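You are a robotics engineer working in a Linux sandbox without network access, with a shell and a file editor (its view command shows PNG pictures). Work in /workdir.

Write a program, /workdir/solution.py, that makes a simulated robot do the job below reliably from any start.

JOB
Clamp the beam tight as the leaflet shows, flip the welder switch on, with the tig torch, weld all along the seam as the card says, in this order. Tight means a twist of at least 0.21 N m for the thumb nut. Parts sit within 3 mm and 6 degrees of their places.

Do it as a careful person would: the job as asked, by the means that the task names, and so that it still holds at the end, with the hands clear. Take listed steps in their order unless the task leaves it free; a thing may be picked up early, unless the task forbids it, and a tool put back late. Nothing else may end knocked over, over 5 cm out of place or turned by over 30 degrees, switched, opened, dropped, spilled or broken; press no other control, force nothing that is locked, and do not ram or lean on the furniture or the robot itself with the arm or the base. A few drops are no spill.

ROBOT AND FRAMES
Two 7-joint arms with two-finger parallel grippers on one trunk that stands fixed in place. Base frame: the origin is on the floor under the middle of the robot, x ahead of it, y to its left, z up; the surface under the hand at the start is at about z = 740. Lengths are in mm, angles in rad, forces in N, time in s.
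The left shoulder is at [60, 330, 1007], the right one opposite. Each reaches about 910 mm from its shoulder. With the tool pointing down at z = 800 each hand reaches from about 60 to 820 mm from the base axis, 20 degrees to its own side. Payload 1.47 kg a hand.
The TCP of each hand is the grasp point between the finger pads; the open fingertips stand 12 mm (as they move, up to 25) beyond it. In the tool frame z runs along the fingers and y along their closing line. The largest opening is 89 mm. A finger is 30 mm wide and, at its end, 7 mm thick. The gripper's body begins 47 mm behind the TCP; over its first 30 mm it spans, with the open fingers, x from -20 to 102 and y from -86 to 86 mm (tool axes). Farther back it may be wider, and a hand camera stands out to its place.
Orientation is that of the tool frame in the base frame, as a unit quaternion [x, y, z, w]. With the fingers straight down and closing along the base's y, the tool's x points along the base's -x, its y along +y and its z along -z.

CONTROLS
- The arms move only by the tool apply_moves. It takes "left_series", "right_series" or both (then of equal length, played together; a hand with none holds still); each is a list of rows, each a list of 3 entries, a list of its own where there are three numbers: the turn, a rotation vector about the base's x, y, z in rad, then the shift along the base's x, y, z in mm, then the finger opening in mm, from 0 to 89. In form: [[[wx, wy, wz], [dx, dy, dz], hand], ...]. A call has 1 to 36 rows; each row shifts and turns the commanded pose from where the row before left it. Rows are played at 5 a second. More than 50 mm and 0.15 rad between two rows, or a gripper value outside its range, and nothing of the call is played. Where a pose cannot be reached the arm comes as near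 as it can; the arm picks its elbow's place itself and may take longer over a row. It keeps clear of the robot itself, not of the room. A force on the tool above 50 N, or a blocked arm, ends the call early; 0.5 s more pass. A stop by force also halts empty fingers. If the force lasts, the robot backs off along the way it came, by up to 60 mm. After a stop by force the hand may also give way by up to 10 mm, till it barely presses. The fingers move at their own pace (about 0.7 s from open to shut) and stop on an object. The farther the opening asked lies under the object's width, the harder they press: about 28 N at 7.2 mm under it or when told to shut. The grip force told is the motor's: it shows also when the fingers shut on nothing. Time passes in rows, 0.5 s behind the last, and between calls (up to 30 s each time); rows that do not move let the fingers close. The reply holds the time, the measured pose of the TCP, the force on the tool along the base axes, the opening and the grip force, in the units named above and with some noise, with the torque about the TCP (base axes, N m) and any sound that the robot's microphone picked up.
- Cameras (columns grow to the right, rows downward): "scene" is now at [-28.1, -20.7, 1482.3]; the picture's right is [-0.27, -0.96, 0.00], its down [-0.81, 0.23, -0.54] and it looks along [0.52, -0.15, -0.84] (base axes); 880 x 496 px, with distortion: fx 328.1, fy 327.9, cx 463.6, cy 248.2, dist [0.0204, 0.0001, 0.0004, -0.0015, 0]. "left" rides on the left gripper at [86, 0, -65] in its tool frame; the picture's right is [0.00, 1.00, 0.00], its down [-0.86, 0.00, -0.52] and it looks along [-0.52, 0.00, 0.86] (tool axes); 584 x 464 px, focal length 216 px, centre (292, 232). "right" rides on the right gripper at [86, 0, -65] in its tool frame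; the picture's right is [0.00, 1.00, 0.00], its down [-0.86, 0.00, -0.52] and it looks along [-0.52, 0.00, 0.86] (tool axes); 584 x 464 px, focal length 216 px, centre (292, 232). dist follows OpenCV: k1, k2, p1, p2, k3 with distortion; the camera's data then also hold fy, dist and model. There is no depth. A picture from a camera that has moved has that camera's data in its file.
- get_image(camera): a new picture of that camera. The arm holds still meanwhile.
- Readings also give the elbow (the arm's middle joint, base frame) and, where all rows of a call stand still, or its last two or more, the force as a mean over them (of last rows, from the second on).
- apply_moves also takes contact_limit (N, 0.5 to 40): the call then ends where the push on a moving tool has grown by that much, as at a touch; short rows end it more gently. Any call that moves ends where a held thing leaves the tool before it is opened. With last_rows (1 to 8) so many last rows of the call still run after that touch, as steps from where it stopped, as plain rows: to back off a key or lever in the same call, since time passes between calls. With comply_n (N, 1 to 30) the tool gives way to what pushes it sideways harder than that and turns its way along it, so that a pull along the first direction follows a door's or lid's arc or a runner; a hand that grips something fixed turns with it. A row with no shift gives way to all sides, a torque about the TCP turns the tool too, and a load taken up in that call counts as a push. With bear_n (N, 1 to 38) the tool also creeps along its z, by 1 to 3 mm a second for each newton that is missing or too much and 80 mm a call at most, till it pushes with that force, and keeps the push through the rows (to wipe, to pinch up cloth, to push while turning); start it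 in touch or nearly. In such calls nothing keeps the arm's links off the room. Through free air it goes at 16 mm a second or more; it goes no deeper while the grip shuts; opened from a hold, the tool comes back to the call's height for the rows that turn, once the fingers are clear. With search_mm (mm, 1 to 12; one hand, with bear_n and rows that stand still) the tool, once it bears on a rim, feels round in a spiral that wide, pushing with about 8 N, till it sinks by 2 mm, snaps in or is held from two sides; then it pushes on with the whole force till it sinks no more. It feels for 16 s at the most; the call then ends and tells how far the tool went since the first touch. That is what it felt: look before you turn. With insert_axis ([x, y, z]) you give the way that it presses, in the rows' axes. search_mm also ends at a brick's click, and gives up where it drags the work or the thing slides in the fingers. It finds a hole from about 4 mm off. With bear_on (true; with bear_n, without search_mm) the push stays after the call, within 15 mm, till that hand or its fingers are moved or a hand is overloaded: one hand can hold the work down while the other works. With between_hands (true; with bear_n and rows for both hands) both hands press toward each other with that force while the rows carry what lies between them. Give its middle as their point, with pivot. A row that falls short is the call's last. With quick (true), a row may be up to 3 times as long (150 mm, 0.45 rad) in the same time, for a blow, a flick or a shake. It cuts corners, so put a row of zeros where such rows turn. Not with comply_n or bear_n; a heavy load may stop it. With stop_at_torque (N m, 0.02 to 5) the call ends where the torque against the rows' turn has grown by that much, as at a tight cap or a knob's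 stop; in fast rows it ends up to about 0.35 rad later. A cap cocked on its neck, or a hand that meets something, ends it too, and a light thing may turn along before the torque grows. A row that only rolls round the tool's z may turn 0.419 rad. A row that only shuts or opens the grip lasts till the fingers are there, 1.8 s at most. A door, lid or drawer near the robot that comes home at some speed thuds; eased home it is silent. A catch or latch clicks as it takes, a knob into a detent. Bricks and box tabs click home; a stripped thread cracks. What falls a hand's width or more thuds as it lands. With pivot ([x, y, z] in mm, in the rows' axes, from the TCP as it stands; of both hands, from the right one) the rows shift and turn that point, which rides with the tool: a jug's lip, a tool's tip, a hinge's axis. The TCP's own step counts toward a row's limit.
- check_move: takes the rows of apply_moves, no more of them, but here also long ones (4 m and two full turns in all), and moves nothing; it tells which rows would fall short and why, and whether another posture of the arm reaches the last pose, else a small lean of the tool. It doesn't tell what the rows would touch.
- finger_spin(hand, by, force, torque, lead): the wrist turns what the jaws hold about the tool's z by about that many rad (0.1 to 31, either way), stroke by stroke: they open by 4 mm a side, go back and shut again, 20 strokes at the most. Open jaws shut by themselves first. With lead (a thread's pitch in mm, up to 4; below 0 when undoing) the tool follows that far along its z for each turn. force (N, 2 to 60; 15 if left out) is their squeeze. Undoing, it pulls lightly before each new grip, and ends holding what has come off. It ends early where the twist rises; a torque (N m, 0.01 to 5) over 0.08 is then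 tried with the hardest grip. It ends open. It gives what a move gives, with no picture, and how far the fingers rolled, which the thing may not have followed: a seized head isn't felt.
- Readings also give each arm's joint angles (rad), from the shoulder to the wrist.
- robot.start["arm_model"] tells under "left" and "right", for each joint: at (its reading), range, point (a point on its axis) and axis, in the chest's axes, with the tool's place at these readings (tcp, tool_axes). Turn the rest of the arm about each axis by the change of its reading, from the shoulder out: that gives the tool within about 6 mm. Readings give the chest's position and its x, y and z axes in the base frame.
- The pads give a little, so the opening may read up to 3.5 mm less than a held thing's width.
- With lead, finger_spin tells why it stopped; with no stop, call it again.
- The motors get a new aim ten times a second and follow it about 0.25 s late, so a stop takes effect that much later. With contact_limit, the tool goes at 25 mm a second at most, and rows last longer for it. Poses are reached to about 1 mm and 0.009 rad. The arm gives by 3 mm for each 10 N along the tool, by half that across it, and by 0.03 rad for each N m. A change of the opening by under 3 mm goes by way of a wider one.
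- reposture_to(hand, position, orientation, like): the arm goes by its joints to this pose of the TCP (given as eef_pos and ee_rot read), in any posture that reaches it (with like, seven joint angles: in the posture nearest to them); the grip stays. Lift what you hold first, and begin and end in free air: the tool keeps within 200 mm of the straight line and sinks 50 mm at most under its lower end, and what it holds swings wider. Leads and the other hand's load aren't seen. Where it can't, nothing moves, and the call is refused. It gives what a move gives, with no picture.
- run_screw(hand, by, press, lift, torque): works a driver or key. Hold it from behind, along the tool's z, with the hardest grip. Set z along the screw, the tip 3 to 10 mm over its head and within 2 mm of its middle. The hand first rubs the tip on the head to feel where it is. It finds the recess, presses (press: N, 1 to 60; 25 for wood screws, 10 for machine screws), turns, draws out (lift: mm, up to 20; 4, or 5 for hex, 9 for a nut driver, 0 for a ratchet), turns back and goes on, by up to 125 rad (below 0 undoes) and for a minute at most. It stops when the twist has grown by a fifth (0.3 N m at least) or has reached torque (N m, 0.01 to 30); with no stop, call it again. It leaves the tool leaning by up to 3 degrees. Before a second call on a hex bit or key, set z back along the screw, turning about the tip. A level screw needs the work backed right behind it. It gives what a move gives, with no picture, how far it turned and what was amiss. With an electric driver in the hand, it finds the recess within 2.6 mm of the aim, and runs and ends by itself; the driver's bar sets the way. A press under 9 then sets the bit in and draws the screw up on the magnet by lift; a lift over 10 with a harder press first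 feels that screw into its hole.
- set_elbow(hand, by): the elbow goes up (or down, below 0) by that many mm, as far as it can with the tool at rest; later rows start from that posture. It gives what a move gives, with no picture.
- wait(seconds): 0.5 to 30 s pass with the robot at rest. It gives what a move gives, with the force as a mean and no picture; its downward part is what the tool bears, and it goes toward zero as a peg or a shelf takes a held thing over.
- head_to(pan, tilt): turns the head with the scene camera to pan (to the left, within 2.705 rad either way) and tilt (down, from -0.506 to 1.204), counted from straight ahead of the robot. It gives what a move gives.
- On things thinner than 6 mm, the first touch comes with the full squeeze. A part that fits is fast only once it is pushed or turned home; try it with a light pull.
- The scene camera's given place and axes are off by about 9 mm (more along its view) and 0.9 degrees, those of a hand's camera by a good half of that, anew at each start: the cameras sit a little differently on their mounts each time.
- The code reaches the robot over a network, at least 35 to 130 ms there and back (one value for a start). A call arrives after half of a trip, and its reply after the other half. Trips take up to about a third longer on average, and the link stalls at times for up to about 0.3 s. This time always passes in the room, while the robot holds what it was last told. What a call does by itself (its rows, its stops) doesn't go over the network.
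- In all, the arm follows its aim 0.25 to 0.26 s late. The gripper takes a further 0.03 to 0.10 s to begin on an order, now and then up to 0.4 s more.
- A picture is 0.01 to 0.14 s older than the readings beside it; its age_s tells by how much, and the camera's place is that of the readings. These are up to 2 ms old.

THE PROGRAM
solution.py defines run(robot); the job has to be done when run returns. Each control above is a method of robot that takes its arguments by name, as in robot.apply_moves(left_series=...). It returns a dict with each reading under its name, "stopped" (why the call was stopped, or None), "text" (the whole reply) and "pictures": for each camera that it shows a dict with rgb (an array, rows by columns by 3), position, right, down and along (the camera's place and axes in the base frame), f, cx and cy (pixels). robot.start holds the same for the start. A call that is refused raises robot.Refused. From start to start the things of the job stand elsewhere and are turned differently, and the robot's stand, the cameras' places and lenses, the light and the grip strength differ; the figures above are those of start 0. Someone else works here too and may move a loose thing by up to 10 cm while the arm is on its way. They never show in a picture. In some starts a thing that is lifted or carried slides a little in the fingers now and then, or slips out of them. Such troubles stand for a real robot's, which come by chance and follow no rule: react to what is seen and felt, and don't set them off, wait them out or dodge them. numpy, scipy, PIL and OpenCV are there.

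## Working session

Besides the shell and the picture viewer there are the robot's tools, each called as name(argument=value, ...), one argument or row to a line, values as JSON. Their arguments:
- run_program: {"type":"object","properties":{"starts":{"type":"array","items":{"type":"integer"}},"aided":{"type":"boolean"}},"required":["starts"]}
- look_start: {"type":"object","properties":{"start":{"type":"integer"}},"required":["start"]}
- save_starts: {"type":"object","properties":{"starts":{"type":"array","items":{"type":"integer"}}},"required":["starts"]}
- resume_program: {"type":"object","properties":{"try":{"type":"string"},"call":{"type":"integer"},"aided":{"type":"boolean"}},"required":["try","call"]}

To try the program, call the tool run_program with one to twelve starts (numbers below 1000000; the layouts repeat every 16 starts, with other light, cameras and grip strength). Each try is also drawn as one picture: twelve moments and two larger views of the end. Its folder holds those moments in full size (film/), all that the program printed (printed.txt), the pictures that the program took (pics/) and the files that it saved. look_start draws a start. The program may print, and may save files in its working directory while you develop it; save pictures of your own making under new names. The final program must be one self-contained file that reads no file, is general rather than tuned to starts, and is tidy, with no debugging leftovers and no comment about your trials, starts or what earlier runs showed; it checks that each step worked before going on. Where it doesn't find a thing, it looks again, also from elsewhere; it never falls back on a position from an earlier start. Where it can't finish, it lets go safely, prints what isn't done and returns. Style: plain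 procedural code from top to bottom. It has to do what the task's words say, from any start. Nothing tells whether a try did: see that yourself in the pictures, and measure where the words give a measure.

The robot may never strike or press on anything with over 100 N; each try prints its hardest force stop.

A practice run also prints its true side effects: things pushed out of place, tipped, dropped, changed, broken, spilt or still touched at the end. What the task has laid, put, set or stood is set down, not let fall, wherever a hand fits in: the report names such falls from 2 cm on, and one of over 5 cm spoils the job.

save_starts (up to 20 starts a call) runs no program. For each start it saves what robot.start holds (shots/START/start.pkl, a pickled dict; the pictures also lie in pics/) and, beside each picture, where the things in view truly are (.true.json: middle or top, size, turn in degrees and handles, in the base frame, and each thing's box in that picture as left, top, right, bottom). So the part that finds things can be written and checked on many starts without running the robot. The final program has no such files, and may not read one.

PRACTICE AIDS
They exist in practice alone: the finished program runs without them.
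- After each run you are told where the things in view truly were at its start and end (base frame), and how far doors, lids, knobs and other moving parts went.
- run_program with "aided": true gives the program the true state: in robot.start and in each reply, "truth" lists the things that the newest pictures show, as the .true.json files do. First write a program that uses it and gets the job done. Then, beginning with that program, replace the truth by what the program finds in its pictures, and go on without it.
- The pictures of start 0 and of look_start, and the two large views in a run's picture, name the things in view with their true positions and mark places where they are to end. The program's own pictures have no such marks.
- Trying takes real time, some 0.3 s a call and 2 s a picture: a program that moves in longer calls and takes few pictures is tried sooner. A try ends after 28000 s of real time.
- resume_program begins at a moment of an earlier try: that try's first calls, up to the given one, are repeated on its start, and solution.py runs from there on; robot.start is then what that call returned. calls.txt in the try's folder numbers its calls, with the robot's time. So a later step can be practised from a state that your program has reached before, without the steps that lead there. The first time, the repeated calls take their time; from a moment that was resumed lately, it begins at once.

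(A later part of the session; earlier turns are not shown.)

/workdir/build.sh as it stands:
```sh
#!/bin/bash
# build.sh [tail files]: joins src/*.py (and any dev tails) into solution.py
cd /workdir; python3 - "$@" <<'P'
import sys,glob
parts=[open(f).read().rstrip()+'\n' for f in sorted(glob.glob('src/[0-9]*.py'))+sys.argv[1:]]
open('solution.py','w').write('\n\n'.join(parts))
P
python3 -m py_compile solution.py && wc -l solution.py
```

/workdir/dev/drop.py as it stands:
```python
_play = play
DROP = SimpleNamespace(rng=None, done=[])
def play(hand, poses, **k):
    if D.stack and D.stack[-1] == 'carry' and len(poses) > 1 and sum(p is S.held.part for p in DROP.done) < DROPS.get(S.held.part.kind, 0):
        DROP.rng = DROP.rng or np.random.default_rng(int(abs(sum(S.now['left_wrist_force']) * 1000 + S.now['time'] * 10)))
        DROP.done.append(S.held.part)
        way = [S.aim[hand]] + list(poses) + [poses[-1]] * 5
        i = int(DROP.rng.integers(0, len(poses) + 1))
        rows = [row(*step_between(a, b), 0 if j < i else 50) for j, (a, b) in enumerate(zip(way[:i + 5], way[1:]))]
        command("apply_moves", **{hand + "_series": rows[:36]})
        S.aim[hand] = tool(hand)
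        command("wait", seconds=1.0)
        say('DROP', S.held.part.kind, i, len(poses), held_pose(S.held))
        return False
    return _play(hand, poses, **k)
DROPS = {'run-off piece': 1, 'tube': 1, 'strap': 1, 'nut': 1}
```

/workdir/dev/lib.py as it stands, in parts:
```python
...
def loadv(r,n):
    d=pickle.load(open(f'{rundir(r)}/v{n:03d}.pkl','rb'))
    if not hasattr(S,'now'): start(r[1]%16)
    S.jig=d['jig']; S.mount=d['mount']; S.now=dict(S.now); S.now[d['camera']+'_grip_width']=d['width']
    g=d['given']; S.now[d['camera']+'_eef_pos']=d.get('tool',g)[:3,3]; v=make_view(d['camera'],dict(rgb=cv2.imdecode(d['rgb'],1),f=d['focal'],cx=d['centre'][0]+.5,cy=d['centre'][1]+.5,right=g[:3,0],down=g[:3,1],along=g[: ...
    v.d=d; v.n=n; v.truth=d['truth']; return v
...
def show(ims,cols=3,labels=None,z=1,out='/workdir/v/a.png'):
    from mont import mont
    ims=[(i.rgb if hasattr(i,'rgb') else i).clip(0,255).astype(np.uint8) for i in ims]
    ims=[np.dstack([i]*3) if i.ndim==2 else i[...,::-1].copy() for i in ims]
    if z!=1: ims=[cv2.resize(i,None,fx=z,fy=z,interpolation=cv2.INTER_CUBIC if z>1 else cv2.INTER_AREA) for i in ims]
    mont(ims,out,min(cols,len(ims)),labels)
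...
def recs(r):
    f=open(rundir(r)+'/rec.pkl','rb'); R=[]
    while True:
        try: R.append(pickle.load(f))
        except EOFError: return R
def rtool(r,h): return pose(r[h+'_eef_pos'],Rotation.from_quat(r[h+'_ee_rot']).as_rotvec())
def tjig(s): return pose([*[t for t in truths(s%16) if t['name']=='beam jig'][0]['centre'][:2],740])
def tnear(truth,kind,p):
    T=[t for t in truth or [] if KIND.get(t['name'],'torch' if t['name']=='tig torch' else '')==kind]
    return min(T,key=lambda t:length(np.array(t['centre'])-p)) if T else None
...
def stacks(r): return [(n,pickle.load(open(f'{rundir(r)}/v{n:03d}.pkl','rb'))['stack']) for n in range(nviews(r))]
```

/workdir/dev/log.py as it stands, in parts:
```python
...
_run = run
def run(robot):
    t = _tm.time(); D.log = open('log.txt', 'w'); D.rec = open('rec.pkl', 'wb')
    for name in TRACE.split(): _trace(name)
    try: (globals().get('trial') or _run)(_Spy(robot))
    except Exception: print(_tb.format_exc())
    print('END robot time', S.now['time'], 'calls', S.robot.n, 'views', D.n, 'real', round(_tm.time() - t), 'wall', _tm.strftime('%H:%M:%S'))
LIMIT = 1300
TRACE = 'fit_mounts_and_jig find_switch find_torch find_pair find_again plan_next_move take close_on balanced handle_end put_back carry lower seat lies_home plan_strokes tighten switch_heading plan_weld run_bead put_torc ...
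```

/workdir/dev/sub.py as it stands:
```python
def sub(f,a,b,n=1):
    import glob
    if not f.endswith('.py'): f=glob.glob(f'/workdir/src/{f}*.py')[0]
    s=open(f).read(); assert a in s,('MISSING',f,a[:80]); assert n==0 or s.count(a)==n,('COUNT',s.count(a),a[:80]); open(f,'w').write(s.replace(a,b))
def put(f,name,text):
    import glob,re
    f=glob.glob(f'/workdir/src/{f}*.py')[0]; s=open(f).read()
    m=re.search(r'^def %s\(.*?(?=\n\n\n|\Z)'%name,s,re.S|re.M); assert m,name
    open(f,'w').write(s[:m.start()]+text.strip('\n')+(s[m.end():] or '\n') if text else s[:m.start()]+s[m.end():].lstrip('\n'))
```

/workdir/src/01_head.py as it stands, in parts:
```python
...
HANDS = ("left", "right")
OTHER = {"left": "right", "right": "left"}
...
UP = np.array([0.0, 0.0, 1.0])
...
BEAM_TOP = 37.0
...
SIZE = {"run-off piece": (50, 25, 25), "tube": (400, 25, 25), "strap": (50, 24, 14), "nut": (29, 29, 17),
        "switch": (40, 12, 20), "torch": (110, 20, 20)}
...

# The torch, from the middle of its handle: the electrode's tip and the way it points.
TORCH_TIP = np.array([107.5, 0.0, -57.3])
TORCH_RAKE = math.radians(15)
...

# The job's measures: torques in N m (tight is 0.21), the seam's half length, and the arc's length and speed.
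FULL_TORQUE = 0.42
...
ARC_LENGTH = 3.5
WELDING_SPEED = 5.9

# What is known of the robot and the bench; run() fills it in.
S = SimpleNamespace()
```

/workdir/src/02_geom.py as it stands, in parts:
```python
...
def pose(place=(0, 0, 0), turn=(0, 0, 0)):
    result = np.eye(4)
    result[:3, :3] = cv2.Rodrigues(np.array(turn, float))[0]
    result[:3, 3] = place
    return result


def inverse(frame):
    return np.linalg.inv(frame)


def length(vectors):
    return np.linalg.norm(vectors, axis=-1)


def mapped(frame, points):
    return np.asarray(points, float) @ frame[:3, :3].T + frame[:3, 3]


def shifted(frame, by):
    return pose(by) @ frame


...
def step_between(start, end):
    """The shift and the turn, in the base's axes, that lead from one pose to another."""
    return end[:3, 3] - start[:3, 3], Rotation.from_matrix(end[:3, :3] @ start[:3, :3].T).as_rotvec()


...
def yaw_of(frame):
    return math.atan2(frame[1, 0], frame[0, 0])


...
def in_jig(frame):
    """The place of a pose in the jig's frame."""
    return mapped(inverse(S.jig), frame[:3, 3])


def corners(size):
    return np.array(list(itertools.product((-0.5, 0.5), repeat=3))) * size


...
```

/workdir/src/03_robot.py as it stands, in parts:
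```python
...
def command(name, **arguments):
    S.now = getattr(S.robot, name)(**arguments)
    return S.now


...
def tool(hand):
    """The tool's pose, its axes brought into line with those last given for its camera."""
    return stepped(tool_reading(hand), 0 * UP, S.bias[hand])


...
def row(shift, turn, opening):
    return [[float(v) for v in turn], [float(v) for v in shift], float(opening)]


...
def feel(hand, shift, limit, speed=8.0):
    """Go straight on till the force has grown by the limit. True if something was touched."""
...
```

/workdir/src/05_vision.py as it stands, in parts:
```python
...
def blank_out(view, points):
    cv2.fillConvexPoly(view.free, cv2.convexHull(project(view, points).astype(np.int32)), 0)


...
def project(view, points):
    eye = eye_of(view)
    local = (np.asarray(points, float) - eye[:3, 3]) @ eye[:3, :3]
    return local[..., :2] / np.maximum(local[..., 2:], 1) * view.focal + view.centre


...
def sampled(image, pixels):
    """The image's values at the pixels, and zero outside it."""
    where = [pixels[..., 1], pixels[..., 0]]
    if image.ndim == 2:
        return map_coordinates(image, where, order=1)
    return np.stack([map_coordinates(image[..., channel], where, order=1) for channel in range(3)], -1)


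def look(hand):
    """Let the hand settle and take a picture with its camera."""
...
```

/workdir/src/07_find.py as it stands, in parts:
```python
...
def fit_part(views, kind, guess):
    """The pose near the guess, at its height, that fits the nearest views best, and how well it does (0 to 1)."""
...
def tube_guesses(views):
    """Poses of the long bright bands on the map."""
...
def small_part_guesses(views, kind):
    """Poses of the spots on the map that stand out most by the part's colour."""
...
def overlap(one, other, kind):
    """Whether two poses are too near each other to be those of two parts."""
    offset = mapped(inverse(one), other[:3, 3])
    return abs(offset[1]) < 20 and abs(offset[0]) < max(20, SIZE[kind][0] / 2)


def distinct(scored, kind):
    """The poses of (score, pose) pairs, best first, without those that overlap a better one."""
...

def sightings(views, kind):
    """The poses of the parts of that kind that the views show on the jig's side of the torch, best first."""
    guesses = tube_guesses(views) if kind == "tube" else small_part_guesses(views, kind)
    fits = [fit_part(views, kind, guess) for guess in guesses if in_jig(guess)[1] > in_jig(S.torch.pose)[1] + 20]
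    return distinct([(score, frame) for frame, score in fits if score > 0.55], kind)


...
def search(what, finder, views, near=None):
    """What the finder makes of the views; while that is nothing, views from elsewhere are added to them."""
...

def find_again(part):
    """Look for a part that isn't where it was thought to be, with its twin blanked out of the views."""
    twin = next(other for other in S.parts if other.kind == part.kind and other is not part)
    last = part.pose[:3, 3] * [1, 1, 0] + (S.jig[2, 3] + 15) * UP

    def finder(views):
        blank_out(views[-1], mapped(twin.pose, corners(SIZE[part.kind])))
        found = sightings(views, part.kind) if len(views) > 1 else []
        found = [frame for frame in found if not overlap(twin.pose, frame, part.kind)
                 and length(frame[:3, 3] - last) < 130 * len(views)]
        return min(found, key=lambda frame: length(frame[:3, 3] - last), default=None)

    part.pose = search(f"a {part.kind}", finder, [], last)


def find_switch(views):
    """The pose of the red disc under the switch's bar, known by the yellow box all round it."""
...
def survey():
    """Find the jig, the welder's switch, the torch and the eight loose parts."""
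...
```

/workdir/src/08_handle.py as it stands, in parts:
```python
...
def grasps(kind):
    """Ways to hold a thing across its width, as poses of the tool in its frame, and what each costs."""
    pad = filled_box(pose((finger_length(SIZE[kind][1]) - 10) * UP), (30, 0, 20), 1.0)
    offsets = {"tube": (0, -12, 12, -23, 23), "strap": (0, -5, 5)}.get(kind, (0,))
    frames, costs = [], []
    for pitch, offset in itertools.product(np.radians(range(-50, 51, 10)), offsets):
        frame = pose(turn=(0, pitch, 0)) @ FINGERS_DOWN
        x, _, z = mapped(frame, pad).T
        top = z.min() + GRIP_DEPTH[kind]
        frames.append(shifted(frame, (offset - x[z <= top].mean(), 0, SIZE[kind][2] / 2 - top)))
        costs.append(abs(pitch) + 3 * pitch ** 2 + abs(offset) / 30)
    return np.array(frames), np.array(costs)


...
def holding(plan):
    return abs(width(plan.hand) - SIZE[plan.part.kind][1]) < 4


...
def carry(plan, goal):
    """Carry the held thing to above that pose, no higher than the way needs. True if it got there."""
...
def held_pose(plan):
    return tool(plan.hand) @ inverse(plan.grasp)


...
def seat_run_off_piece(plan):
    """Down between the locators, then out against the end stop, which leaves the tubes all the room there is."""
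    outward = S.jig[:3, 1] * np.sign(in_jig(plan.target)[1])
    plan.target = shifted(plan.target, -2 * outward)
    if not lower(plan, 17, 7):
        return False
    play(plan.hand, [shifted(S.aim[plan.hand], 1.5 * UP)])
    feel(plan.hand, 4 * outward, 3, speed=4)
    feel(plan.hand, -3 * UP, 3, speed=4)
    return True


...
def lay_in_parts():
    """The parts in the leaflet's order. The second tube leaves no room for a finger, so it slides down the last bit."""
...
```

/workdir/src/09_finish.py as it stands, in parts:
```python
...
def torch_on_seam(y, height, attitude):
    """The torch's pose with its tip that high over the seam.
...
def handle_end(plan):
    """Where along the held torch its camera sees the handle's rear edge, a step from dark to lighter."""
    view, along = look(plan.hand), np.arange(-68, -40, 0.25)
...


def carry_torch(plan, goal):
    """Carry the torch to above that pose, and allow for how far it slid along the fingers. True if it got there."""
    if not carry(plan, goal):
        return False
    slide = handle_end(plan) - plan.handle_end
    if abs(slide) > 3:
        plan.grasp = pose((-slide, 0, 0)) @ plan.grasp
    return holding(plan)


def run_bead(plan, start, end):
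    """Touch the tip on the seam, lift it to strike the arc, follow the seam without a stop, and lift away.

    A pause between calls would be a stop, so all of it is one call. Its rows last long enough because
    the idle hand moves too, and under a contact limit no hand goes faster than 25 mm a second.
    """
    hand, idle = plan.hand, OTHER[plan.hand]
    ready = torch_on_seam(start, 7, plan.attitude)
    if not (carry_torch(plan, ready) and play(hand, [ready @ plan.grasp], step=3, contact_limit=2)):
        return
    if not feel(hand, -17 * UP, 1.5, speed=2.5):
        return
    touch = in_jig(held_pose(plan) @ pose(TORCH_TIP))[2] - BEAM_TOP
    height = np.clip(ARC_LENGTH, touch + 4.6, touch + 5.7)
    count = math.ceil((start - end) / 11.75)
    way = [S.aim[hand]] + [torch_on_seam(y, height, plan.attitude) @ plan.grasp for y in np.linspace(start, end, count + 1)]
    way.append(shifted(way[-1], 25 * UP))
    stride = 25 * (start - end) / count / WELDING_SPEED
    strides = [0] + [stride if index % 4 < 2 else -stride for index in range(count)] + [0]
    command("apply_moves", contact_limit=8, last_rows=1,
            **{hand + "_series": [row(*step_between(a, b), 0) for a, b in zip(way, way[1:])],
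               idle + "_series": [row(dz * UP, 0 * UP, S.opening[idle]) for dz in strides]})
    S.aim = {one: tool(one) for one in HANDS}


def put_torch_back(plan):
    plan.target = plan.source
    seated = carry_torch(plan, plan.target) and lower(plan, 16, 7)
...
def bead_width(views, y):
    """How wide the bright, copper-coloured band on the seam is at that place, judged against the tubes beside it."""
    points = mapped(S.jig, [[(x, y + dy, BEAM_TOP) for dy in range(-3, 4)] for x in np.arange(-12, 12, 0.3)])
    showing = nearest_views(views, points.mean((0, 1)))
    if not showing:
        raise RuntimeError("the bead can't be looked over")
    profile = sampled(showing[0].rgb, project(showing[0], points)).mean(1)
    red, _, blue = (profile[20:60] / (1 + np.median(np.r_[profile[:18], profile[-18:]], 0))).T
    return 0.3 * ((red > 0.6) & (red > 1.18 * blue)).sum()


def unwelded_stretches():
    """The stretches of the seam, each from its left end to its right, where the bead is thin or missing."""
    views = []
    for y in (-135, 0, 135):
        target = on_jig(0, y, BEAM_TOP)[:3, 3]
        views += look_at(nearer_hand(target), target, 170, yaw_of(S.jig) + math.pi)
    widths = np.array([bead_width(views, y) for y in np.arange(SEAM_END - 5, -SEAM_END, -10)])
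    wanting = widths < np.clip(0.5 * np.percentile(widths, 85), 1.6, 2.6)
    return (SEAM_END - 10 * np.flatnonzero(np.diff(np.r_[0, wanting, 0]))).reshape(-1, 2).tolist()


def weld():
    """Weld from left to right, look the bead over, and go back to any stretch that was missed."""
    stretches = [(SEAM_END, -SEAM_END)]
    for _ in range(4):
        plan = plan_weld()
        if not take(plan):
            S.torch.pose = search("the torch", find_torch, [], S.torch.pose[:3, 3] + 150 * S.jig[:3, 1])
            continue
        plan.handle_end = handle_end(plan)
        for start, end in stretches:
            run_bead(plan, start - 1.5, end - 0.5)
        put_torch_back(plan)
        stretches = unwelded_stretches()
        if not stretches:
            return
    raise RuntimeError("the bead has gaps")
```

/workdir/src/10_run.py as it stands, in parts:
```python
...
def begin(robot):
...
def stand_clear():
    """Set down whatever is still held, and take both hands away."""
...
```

```bash
cd /workdir/dev && cat slide.py && cat > tipy.py <<'E'
from lib import *
run=int(sys.argv[1])
for d in sorted(glob.glob('/workdir/runs/%03d_start*'%run)):
    s=int(d.split('start')[1]); R=recs((run,s)); J=tjig(s); out=[]
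    for i,r in enumerate(R):
        if 'run_bead' in r['stack'] and r['k'].get('last_rows'):
            for q in (R[i-1],r):
                t=tnear(q['r'].get('truth'),'torch',np.zeros(3))
                if not t: out.append('none'); continue
                H=rtool(q['r'],q['held'][1])@inverse(q['held'][2])
                out.append(str((np.array(t['centre'])-H[:3,3]).round(1)))
    t0=[tnear(r['r'].get('truth'),'torch',np.zeros(3)) for r in R]; t0=[t for t in t0 if t][0]
    print(s,'rest',np.array(t0['centre'])-J[:3,3],*out[:4])
E
python3 tipy.py 14
```

```text
from lib import *
run=int(sys.argv[1])
for d in sorted(glob.glob('/workdir/runs/%03d_start*'%run)):
    s=int(d.split('start')[1]); R=recs((run,s)); cur=None; out=[]
    for r in R:
        if not r['held'] or r['held'][0]=='switch' or 'tighten' in r['stack']:
            if cur: out.append(cur)
            cur=None; continue
        kind,h,g=r['held']; x=r['r']; T=rtool(x,h); nom=T@inverse(g)
        if abs(x[h+'_grip_width']-SIZE[kind][1])>3.5: continue
        t=tnear(x.get('truth'),kind,nom[:3,3])
        if t is None: continue
        e=mapped(inverse(nom),t['centre']); yw=np.degrees(wrapped(yaw_of(tpose(t))-yaw_of(nom),np.pi))
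        cur=cur or [kind,[]]; cur[1].append((r['n'],r['stack'][-1] if r['stack'] else '',e,yw))
    for kind,L in out:
        L=[l for l in L if length(l[2])<60]
        E=np.array([l[2] for l in L]); 
        if len(E)<2: continue
        j=length(np.diff(E,axis=0))
        if j.max()>2.2: i=j.argmax(); print(s,kind,len(L),'first',E[0],'jump at',L[i+1][:2],E[i],'->',E[i+1],'last',E[-1],'yaw %.0f %.0f'%(L[i][3],L[i+1][3]))
12 rest [ -91. -325.   64.] [  4.2  13.5 -11.1] [  0.4  13.8 -11.8]
13 rest [ -91. -325.   64.] [ -0.1  12.7 -13.1] [ -0.3  13.3 -16. ] [  0.4  15.4 -11.2] [ -0.   14.8 -12.1]
14 rest [ -91. -325.   64.] [ -0.4  12.9 -19.1] [ -0.1  13.8 -18.6]
15 rest [ -91. -325.   64.] [ -0.4  12.8 -11.8] [  0.5  12.5 -12.1]
16 rest [ -91. -325.   64.] [ -0.3  10.6 -13.4] [  0.5  10.9 -13.5] [ -0.4  10.7 -12. ] [ -0.   11.4 -11.7]
18 rest [ -91. -325.   64.] [ -0.2  13.2 -11.9] [ -0.5  13.9 -12.2]
25 rest [ -91. -325.   64.] [ -0.4  12.5 -11.6] [ -0.3  12.2 -12.2]
26 rest [ -91. -325.   64.] [ -0.   12.6 -12.2] [ -0.1  12.6 -13.1]
3 rest [ -91. -325.   64.] [  5.3  13.1 -10.9] [ -0.2  13.3 -17.7] [ -0.5  13.5 -14.1] [  0.   13.8 -14.6]
5 rest [ -91. -325.   64.] [  0.5  13.3 -10.8] [  0.   14.  -11.5]
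7 rest [ -91. -325.   64.] [  0.4  13.1 -12.7] [ -0.3  13.9 -12.1]
8 rest [ -91. -325.   64.] [  0.2  12.2 -12.4] [  0.   12.1 -12.1]
```

```bash
cd /workdir && for s in 12 13 14 15 16 18 25 26 3 5 7 8; do echo -n "$s: "; grep -h "handle_end" runs/014_start$s/log.txt | awk '{printf "%s ", $4}'; echo; done; dev/lg 14 16 170 | sed -n '1,400p' | grep -n -i -E "find_torch|find_again|put_back|left the" 
```

```text
12: 3.84} 3.84} 3.84} 
13: 0.05} 0.05} 0.05} 0.05} 0.05} 0.05} 0.05} 0.05} 0.05} 0.05} 0.05} 0.05} 0.05} 0.05} 0.05} 0.05} 0.05} 
14: 0.14} 0.14} 0.14} 
15: 0.05} 0.05} 0.05} 
16: 0.05} 0.05} 0.05} 0.05} 0.05} 0.05} 
18: 0.05} 0.05} 0.05} 
25: 0.22} 0.22} 0.22} 
26: 0.23} 0.23} 0.23} 
3: 2.06} 2.06} 2.06} 2.39} 2.39} 2.39} 
5: 0.23} 0.23} 0.23} 
7: 0.05} 0.05} 0.05} 
8: 0.05} 0.05} 0.05} 
3:  33.4  find_torch [V3 V4 V5 V6 V7 V8 V9] -> <-77.0 -324.5 76.0|-179.9> 
20: 150.0  find_again {run-off piece <-156.7 -15.6 12.5|91.9>} -> None (cpu 2.9)
23: 203.2  find_again {run-off piece <-0.5 -205.3 24.5|0.1>} -> None (cpu 9.2)
64: 348.4  put_back  -> None 
65: 363.8  find_again {tube <-98.1 -73.5 12.5|89.0>} -> None 
78: 404.3  put_back  -> None 
79: 414.5  find_again {tube <-98.1 -74.4 12.5|89.0>} -> None 
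```

```bash
cd /workdir && for s in 12 13 14 15 16 18 25 26 3 5 7 8; do echo -n "$s: "; dev/lg 14 $s | grep -h -E "handle_end|find_torch" | sed -E 's/.*-> //' | tr '\n' ' '; echo; done
```

```text
12: <-77.5 -324.8 76.0|180.0>  -55.50  -55.75  -55.75  
13: <-77.7 -325.1 76.0|-180.0>  -56.25  -56.25  -57.25  -53.75  -53.75  -54.00  -53.75  -55.75  -55.75  -56.25  -56.25  -55.75  -53.25  -53.25  -53.50  -53.75  -55.00  
14: <-78.1 -325.0 76.0|-179.9>  -55.00  -57.50  -57.25  
15: <-76.0 -324.9 76.0|180.0>  -55.75  -55.50  -55.75  
16: <-77.0 -324.5 76.0|-179.9>  -58.25  -59.00  -58.25  -57.75  -58.25  -57.75  
18: <-76.4 -324.9 76.0|180.0>  -55.25  -55.75  -55.50  
25: <-78.1 -324.8 76.0|-179.7>  -56.50  -56.75  -56.50  
26: <-77.8 -325.1 76.0|-179.9>  -56.50  -56.75  -56.50  
3: <-77.9 -324.9 76.0|-179.9>  -56.50  -56.25  -62.75  -54.00  -54.25  -54.25  
5: <-76.1 -324.7 76.0|179.9>  -54.50  -55.00  -54.50  
7: <-76.9 -324.9 76.0|179.9>  -55.50  -56.00  -55.50  
8: <-77.2 -324.6 76.0|179.8>  -56.25  -56.00  -56.25  
```

```bash
cd /workdir/dev && cat > e1.py <<'E'
from sub import *
put('09','handle_end','''
def torch_slide(plan):
    """How far the held torch sits ahead of where it is thought to be, by the rear edge of its dark handle."""
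    view, slides = look(plan.hand), np.arange(-13, 15, 0.25)
    lines = [[(HANDLE_REAR + slide, y, 9) for y in range(-4, 5)] for slide in slides]
    shade = sampled(view.rgb, project(view, mapped(view.tool @ inverse(plan.grasp), lines))).mean((1, 2))
    return slides[gaussian_filter1d(shade, 4, order=1, mode="nearest").argmax()]
''')
put('09','carry_torch','''
def carry_torch(plan, goal):
    """Carry the torch to above that pose, and allow for how it sits in the fingers there. True if it got there."""
    if not carry(plan, goal):
        return False
    plan.grasp = pose((-torch_slide(plan), 0, 0)) @ plan.grasp
    return holding(plan)
''')
put('09','run_bead','''
def run_bead(plan, start, end):
    """Touch the tip on the seam, lift it to strike the arc, follow the seam without a stop, and lift away.

    A pause between calls would be a stop, so all of it is one call. Its rows last long enough because
    the idle hand moves too, and under a contact limit no hand goes faster than 25 mm a second.
    """
    hand, idle = plan.hand, OTHER[plan.hand]
    count = math.ceil((start - end - 9.5) / (2 * WELDING_SPEED))
    stations = np.append(start - 1.5, np.linspace(start - 10, end - 0.5, count + 1))
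    ready = torch_on_seam(stations[0], 7, plan.attitude)
    if not (carry_torch(plan, ready) and play(hand, [ready @ plan.grasp], step=3, contact_limit=2)):
        return
    if not feel(hand, -17 * UP, 1.5, speed=2.5):
        return
    touch = in_jig(held_pose(plan) @ pose(TORCH_TIP))[2] - BEAM_TOP
    height = np.clip(ARC_LENGTH, touch + 4.6, touch + 5.7)
    way = [S.aim[hand]] + [torch_on_seam(y, height, plan.attitude) @ plan.grasp for y in stations]
    way.append(shifted(way[-1], 25 * UP))
    seconds = -np.diff(stations) / ([STARTING_SPEED] + count * [WELDING_SPEED])
    strides = np.r_[0, 25 * seconds * np.resize([1, 1, -1, -1], len(seconds)), 0]
    command("apply_moves", contact_limit=8, last_rows=1,
            **{hand + "_series": [row(*step_between(a, b), 0) for a, b in zip(way, way[1:])],
               idle + "_series": [row(stride * UP, 0 * UP, S.opening[idle]) for stride in strides]})
    aside, S.aim = S.aim[idle], {one: tool(one) for one in HANDS}
    play(idle, [aside])
''')
sub('09','''        plan.handle_end = handle_end(plan)
''','')
sub('09','run_bead(plan, start - 1.5, end - 0.5)','run_bead(plan, start, end)')
sub('01','WELDING_SPEED = 5.9\n','STARTING_SPEED = 4.6\nWELDING_SPEED = 5.95\n')
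sub('01','''# The torch, from the middle of its handle: the electrode's tip and the way it points.
''','''# The torch, from the middle of its handle: the handle's rear edge, the electrode's tip and the way it points.
HANDLE_REAR = -56.0
''')
sub('01',"the arc's length and speed.","the arc's length and speeds.")
sub('09','''    return 0.3 * ((red > 0.6) & (red > 1.18 * blue)).sum()''','''    coppery = np.flatnonzero((red > 0.6) & (red > 1.18 * blue))
    return 0.3 * (red[coppery[0]:coppery[-1] + 1] > 0.6).sum() if len(coppery) else 0.0''')
sub('08','"tube": (0, -12, 12, -23, 23)','"tube": (-23, 23)')
sub('08','feel(plan.hand, 4 * outward, 3, speed=4)','feel(plan.hand, 14 * outward, 3, speed=4)')
sub('/workdir/dev/log.py','handle_end','torch_slide')
E
python3 e1.py && cat > tbead.py <<'E'
from lib import *
for run,s in eval(sys.argv[1]):
    N=[n for n,st in stacks((run,s)) if 'unwelded_stretches' in st]
    for i in range(0,len(N),3):
        V=[loadv((run,s),n) for n in N[i:i+3]]
        w=np.array([bead_width(V,y) for y in np.arange(195,-200,-10)])
        print(run,s,'%.1f'%np.clip(0.5*np.percentile(w,85),1.6,2.6),''.join('%x'%min(15,round(x/0.5)) for x in w))
E
python3 tbead.py '[(14,s) for s in (12,13,14,15,16,18,25,26,3,5,7,8)]+[(13,s) for s in (0,1,2,4,6,9,10,11)]' 2>&1 | tail -40 &
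(for a in "0 1 2 3" "4 5 6 7" "8 9 10 11" "12 13 14 15"; do python3 tplan.py $a > /tmp/tp_${a%% *}.txt & done; wait); wait; cat /tmp/tp_0.txt /tmp/tp_4.txt /tmp/tp_8.txt /tmp/tp_12.txt | sed -E 's/(ru|st|nu)[LR][^|]*\| //g'
```

```text
14 12 2.5 9babaa8aa8999a99ac877877778a8778978aaaba
14 13 2.1 77788a99a8878a77777778400000000000000000
14 13 2.6 52333e55deeb44bcdeedfefb8000000000000000
14 13 2.6 54e2beee5564c2edbbeefffd7780000000000000
14 13 2.6 fdefdefedeebcffccbdefeed7781100000000000
14 14 2.6 8aaaaabbaabbb998899aaaaabcda89abbbbbbbbc
14 15 2.6 8aaa99aaaaaab8878898aa99aab988aababbbbaa
14 16 2.4 4888aaabba9a9888898889888998888999aa9aa9
14 16 2.4 da88999aa99a9998889888989a898889889a9aa9
14 18 2.6 8baaabbdbccddbaa888aabddcce9a9addbdcdcca
14 25 2.6 8988888778988b877778abbaacc7879bbabcbbcb
14 26 2.6 89aa9aaa9abab998989aabaaabda99addddddddc
14 3 2.4 89aaabbcbba00000000000000001000000000000
14 3 2.6 ceeeefffffeeeeddedeeeeeedde5eee6eeeeeeef
14 5 2.6 8a9aabddeddcda8888aaabc9bce98889aaeeeedb
14 7 2.5 8998899989aa999888898a889bb988aabaabaaca
14 8 2.6 9aaabddddddddaa9aabbcddcabdaa99ababbbbbb
13 1 2.6 899a9aaaaaaab88888a8aaaaaab898bbbbbbbbbb
13 4 2.6 9aabaabbbbbaba988a9abbcbcdc9a89abbbbbcba
13 6 1.6 0000000000000000000000000000000000000000
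13 10 1.6 0000000000000220000000000000000000000000
13 11 2.6 9a9bcdbbaabab888879abbb9abd8888a9acbbded
0: tuL 1.1 p10 x25 | tuL 2.7 p10 x25 | 17s
1: tuL 1.1 p-10 x-25 | tuL 1.8 p-10 x-25 | 15s
2: tuL 1.1 p-10 x-25 | tuL 1.7 p-10 x-25 | 17s
3: tuL 1.1 p-10 x-25 | tuL 1.7 p-10 x-25 | 14s
4: tuL 1.1 p-10 x-25 | tuL 1.7 p-10 x-25 | 17s
5: tuL 1.1 p-10 x-25 | tuL 3.2 p-10 x-25 narrow | 16s
6: tuL 1.1 p-10 x-25 | tuL 1.7 p-10 x-25 | 17s
7: tuR 1.1 p-10 x-25 | tuR 1.7 p-10 x-25 | 13s
8: tuL 1.1 p10 x25 | tuL 2.7 p10 x25 | 17s
9: tuL 1.3 p-10 x-25 | tuL 1.7 p-10 x-25 | 17s
10: tuL 1.4 p-10 x-25 | tuL 1.7 p-10 x-25 | 17s
11: tuL 1.1 p10 x25 | tuL 1.7 p-10 x-25 | 13s
12: tuL 7.5 p10 x25 ro14 | tuL 4.2 p-30 x-26 | 15s
13: tuL 1.1 p10 x25 | tuL 1.7 p10 x25 | 16s
14: tuL 1.1 p-10 x-25 | tuL 1.7 p-10 x-25 | 15s
15: tuL 1.1 p10 x25 | tuL 1.8 p-10 x-25 | 16s
```

```bash
cd /workdir/dev && cat > t.py <<'E'
from lib import *
ims=[];lab=[]
for s in (13,3):
  N=[n for n,st in stacks((14,s)) if 'unwelded_stretches' in st]
  for i in range(0,len(N),3):
    V=[loadv((14,s),n) for n in N[i:i+3]]
    y,x=np.meshgrid(np.arange(215,-215,-0.3),np.arange(12,-12,-0.3)); P=mapped(S.jig,np.stack([x,y,0*x+37],-1))
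    d=np.array([abs(P[...,1]-v.given[1,3])+1e4*(1-sampled(v.free,project(v,P))) for v in V]).argmin(0)
    im=np.choose(d[...,None],[sampled(v.rgb,project(v,P)) for v in V]); ims.append(im); lab.append(str(s))
    if s==13 and i==3:
        for yy in (185,135,75):
            c=int((215-yy)/0.3); print(yy); print(im[14:66:2,c-10:c+10].mean(1).T.astype(int))
show(ims,1,lab)
E
python3 t.py
```

```text
185
[[207 205 203 203 203 201 191 168 123 114 132 165 194 235 253 254 254 255 247 227 185 219 242 239 243 245]
 [202 200 198 198 199 197 185 159 109  91 101 130 162 224 252 254 254 254 238 206 163 203 232 233 239 242]
 [199 197 196 196 197 195 183 156 103  80  85 111 145 215 247 250 251 249 229 194 153 197 229 232 238 241]]
135
[[207 194 195 201 206 203 161 136 127 134 163 190 223 254 254 254 255 244 191 175 191 226 220 218 216 211]
 [201 188 189 195 200 196 153 122 105 102 125 155 203 253 253 253 254 240 171 155 175 217 214 213 211 206]
 [196 183 184 190 196 192 147 114  92  85 105 136 189 245 246 246 246 230 158 145 169 214 213 213 211 206]]
75
[[186 183 184 193 205 225 202 139 108 110 129 155 177 213 230 238 251 246 204 164 196 205 212 217 215 215]
 [178 175 177 185 198 217 193 128  92  86  96 116 136 184 209 225 243 234 186 143 181 195 204 211 208 209]
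 [171 169 170 180 192 212 187 121  83  72  77  93 112 164 194 212 230 220 172 131 173 190 201 208 205 206]]
```

View /workdir/v/a.png

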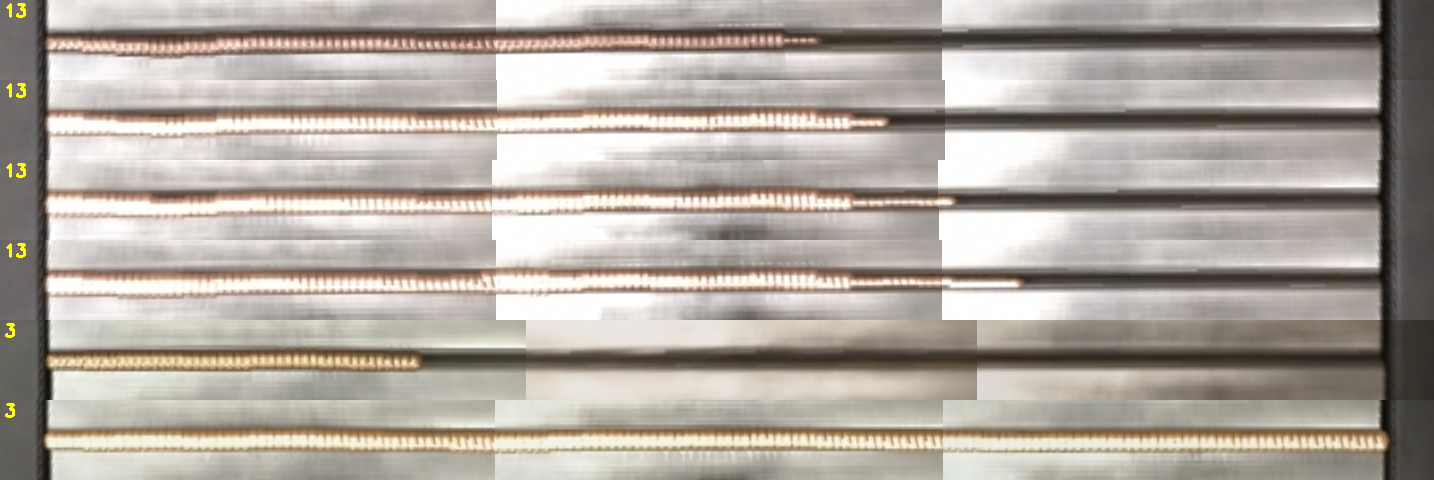

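```bash
cd /workdir/dev && for th in 1.1 1.13; do python3 - <<E
from sub import *
import re
s=open('/workdir/src/09_finish.py').read()
s=re.sub(r'coppery = np.flatnonzero\(.*','coppery = np.flatnonzero(red > $th * blue)',s); open('/workdir/src/09_finish.py','w').write(s)
E
echo $th; python3 tbead.py '[(14,s) for s in (12,13,14,15,16,18,25,26,3,5,7,8)]+[(13,s) for s in (0,1,2,4,6,9,10,11)]' 2>&1 | tail -40; done
```

```text
1.1
14 12 2.6 acbcbb9bbababbaabda88888879b9889a8aabbcb
14 13 2.2 78788aaaa9989b77778889423220000100110110
14 13 2.6 fdbddfffeffcdcbeeffdfffc8000000001110210
14 13 2.6 fffcdffffffbddfeddfffffe7880000000122000
14 13 2.6 feffffffeffceffdedeffffe77a1100000111121
14 14 2.6 8bbbbbddbbdbbaaaaaaabbbbcdeb9abcddcddccd
14 15 2.6 8aaaaaabbbbbbaa988a9baa9abcaa9bbcadcdbba
14 16 2.6 5a99bbbddbaba9a89a999aaaaaaaa89aaaababba
14 16 2.6 eb9aaaabbbaaaaba99a99aaaaaaba98a99ababba
14 18 2.6 bcbbbcdedddeecdca99abddeddfbaabeedeeeddc
14 25 2.6 9a98899888aa9ba98889abcbadd898accabcccdd
14 26 2.6 8aaaaabbabcbcbabaaabbcbbbbebaabeeeeeeedd
14 3 2.6 9aabbbcddca00011121101011112100111121000
14 3 2.6 efffffffffffffeefeefffeeefeeffeeffffffff
14 5 2.6 8babbdeeeeedeba8aababddaddfaaaa9aaffeedd
14 7 2.6 aaaaaaaaaaaaaaaaaa9a9baaabcaaabbcbbcbbdb
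14 8 2.6 abbbdeeefeeeebbbbbccdeedbdebbaabcccccddc
13 1 2.6 8aaaabbaabbab99a99b9bbaaabc9aaccccbcbcdb
13 4 2.6 abbbbbddbbcabbaaaaabbddbdddabaabccddcddb
13 6 1.6 0000000001211000000000001100001000111112
13 10 1.6 0000000021111476100011132221101122211111
13 11 2.6 abacdeddabdbcaa998abcccabce8988aabcdbefe
1.13
14 12 2.6 acbbab8aa9aaab99ad877887778a8888979aabba
14 13 2.2 77788aa9a9989a77778878412200000000100000
14 13 2.6 fdbdcfffefebcbbdeefdfffc8000000000000000
14 13 2.6 fefbcfffeeebdbfecdeffffe7780000000000000
14 13 2.6 feefeffeeefbdffddcdffffe7791100000000000
14 14 2.6 8abbbbddbbcbbaaa9a9abbbbbdea89bbcbbdcbcc
14 15 2.6 8aaa99aababab89888a9aa99abba98abbaccbbba
14 16 2.5 5999aaabbbaaa9989a998999aaa888999aaaaaaa
14 16 2.5 eb989aaabaaaaaa9999889a8aa9a988a89aa9bba
14 18 2.6 abbbabcdcddddbba999abdddddeaaabeddededdb
14 25 2.6 8988899888988b988889abcbadd898abbabcbbdd
14 26 2.6 8aaa9abbabbbbaaa98abbbbbbbdaa9beeddeeddd
14 3 2.4 99ababcdcba00000110000001112000000110000
14 3 2.6 defefffffffefeddfeefffeeeeedeeeeefffffef
14 5 2.6 8a9aaceeeeeddaa8aaaabcdaddea9899aaeeeedc
14 7 2.6 8aa99aaaaaaaaaaa89899baaabba9aabbbacbbdb
14 8 2.6 abbbddeeeedddbbaabccdeecbdebbaaacbcbbbbc
13 1 2.6 8aaaaabaabaab88989a8baaaabb8a9bccbbcbbbb
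13 4 2.6 abbbbbccbbbabaaaaaaabcdbcddaa9abbbdcccca
13 6 1.6 0000000000100000000000000000000000011111
13 10 1.6 0000000001011451000001122220000010211110
13 11 2.6 aaaccdbdabdab9a8889bbcbabbd8888aabcbbeee
```

```bash
cd /workdir && for f in runs/0{08,09,10,11,12,13,14}_start*/log.txt; do grep -A6 -H "left the tool" $f | grep -E "left the tool|find_again" | sed -E 's/runs\///; s/\/log.txt.//; s/\[.stopped in row/r/; s/the held thing left the tool.*w /LEFT w /; s/ q .*//' | cut -c1-130; done; ls -d runs/0{08,09,10,11,12,13,14}_start* | wc -l
```

```text
013_start13 168.3   #103 r 19 (right hand): LEFT w 0.2 at [   0.8  -213.64   75.4 ]
013_start13 178.5  find_again {run-off piece <-30.8 -65.0 24.5|-2.8 0.0 0.0>} -> None (cpu 2.6)
013_start13 318.5   #215 r 1 (left hand): LEFT w 0.4 at [-121.9   -17.44   79.9 ]
013_start13 331.5  find_again {tube <-33.1 581.3 12.5|0.8 0.0 0.0>} -> None 
013_start13 748.2    #490 r 16 (left hand): LEFT w 0.2 at [ 78.4  399.36  66.4 ]
013_start13 758.1  find_again {nut <67.0 276.0 8.5|0.0 0.0 0.0>} -> None 
013_start14 124.0   #89 r 3 (left hand): LEFT w 0.0 at [-152.61  380.95   79.5 ]
013_start14 133.9  find_again {run-off piece <-171.0 406.6 12.5|4.2 0.0 0.0>} -> None (cpu 2.2)
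013_start3 348.2   #198 r 10 (left hand): LEFT w 0.1 at [-110.09  210.31   66.5 ]
013_start3 357.7  find_again {strap <47.6 -20.8 19.0|-0.3 0.0 0.0>} -> None 
014_start13 274.4   #160 r 1 (left hand): LEFT w 0.0 at [133.95 102.27  66.6 ]
014_start13 285.2  find_again {strap <135.2 99.6 7.0|104.6 0.0 0.0>} -> None 
014_start26 183.7   #120 r 7 (left hand): LEFT w 0.2 at [-12.86 -24.41 114.8 ]
014_start26 195.8  find_again {tube <-112.2 -29.3 12.5|-85.5 0.0 0.0>} -> None 
36grep: runs/008_start*/log.txt: No such file or directory
grep: runs/009_start*/log.txt: No such file or directory
grep: runs/010_start*/log.txt: No such file or directory
grep: runs/011_start*/log.txt: No such file or directory
ls: cannot access 'runs/009_start*': No such file or directory
```

```bash
cd /workdir/dev && cat > e2.py <<'E'
from sub import *
sub('09','np.clip(0.5 * np.percentile(widths, 85), 1.6, 2.6)','max(2.9, 0.57 * np.median(widths))')
sub('09','"""How wide the bright, copper-coloured band on the seam is at that place, judged against the tubes beside it."""','"""How wide the bright band between coppery borders is at that place, judged against the tubes beside it."""')
put('07','sightings','''
def sightings(views, kind, hints=()):
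    """The poses of the parts of that kind that the views show on the jig's side of the torch, best first."""
    guesses = [*hints, *(tube_guesses(views) if kind == "tube" else small_part_guesses(views, kind))]
    fits = [fit_part(views, kind, guess) for guess in guesses if in_jig(guess)[1] > in_jig(S.torch.pose)[1] + 20]
    return distinct([(score, frame) for frame, score in fits if score > 0.55], kind)
''')
put('07','find_again','''
def find_again(part):
    """Look for a part that isn't where it was thought to be, with its twin blanked out of the views."""
    twin = next(other for other in S.parts if other.kind == part.kind and other is not part)
    last = part.pose[:3, 3] * [1, 1, 0] + (S.jig[2, 3] + 15) * UP
    as_left = pose(part.pose[:3, 3], yaw_of(part.pose) * UP)

    def finder(views):
        blank_out(views[-1], mapped(twin.pose, corners(SIZE[part.kind])))
        found = sightings(views, part.kind, [as_left]) if len(views) > 1 else []
        found = [frame for frame in found if not overlap(twin.pose, frame, part.kind)
                 and length(frame[:3, 3] - last) < 130 * len(views)]
        return min(found, key=lambda frame: length(frame[:3, 3] - last), default=None)

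    part.pose = search(f"a {part.kind}", finder, [], last)
''')
put('10','run','''
def run(robot):
    begin(robot)
    steps = [("finding the things", survey), ("laying the parts in the jig", lay_in_parts),
             ("tightening the thumb nuts", tighten_nuts), ("switching the welder on", switch_on),
             ("welding the seam", weld)]
    try:
        while steps:
            steps[0][1]()
            steps.pop(0)
        print("The beam is clamped tight, the welder is on and the seam is welded.")
    except (RuntimeError, robot.Refused) as trouble:
        print(f"Stopped because {trouble}. Not done: {', '.join(name for name, _ in steps)}.")
    try:
        stand_clear()
    except (RuntimeError, robot.Refused) as trouble:
        print(f"The hands stay where they are because {trouble}.")
''')
E
python3 e2.py; cd ..; ./build.sh dev/log.py dev/drop.py; sed -i 's/^LIMIT = 1300/LIMIT = 1600/' dev/log.py; cat >> dev/drop.py <<'E'
def trial(robot):
    begin(robot)
    try: survey(); lay_in_parts(); print('LAID IN')
    except RuntimeError as e: print('FAILED', e)
    stand_clear()
E
./build.sh dev/log.py dev/drop.py
```

```text
1551 solution.py
1556 solution.py
```

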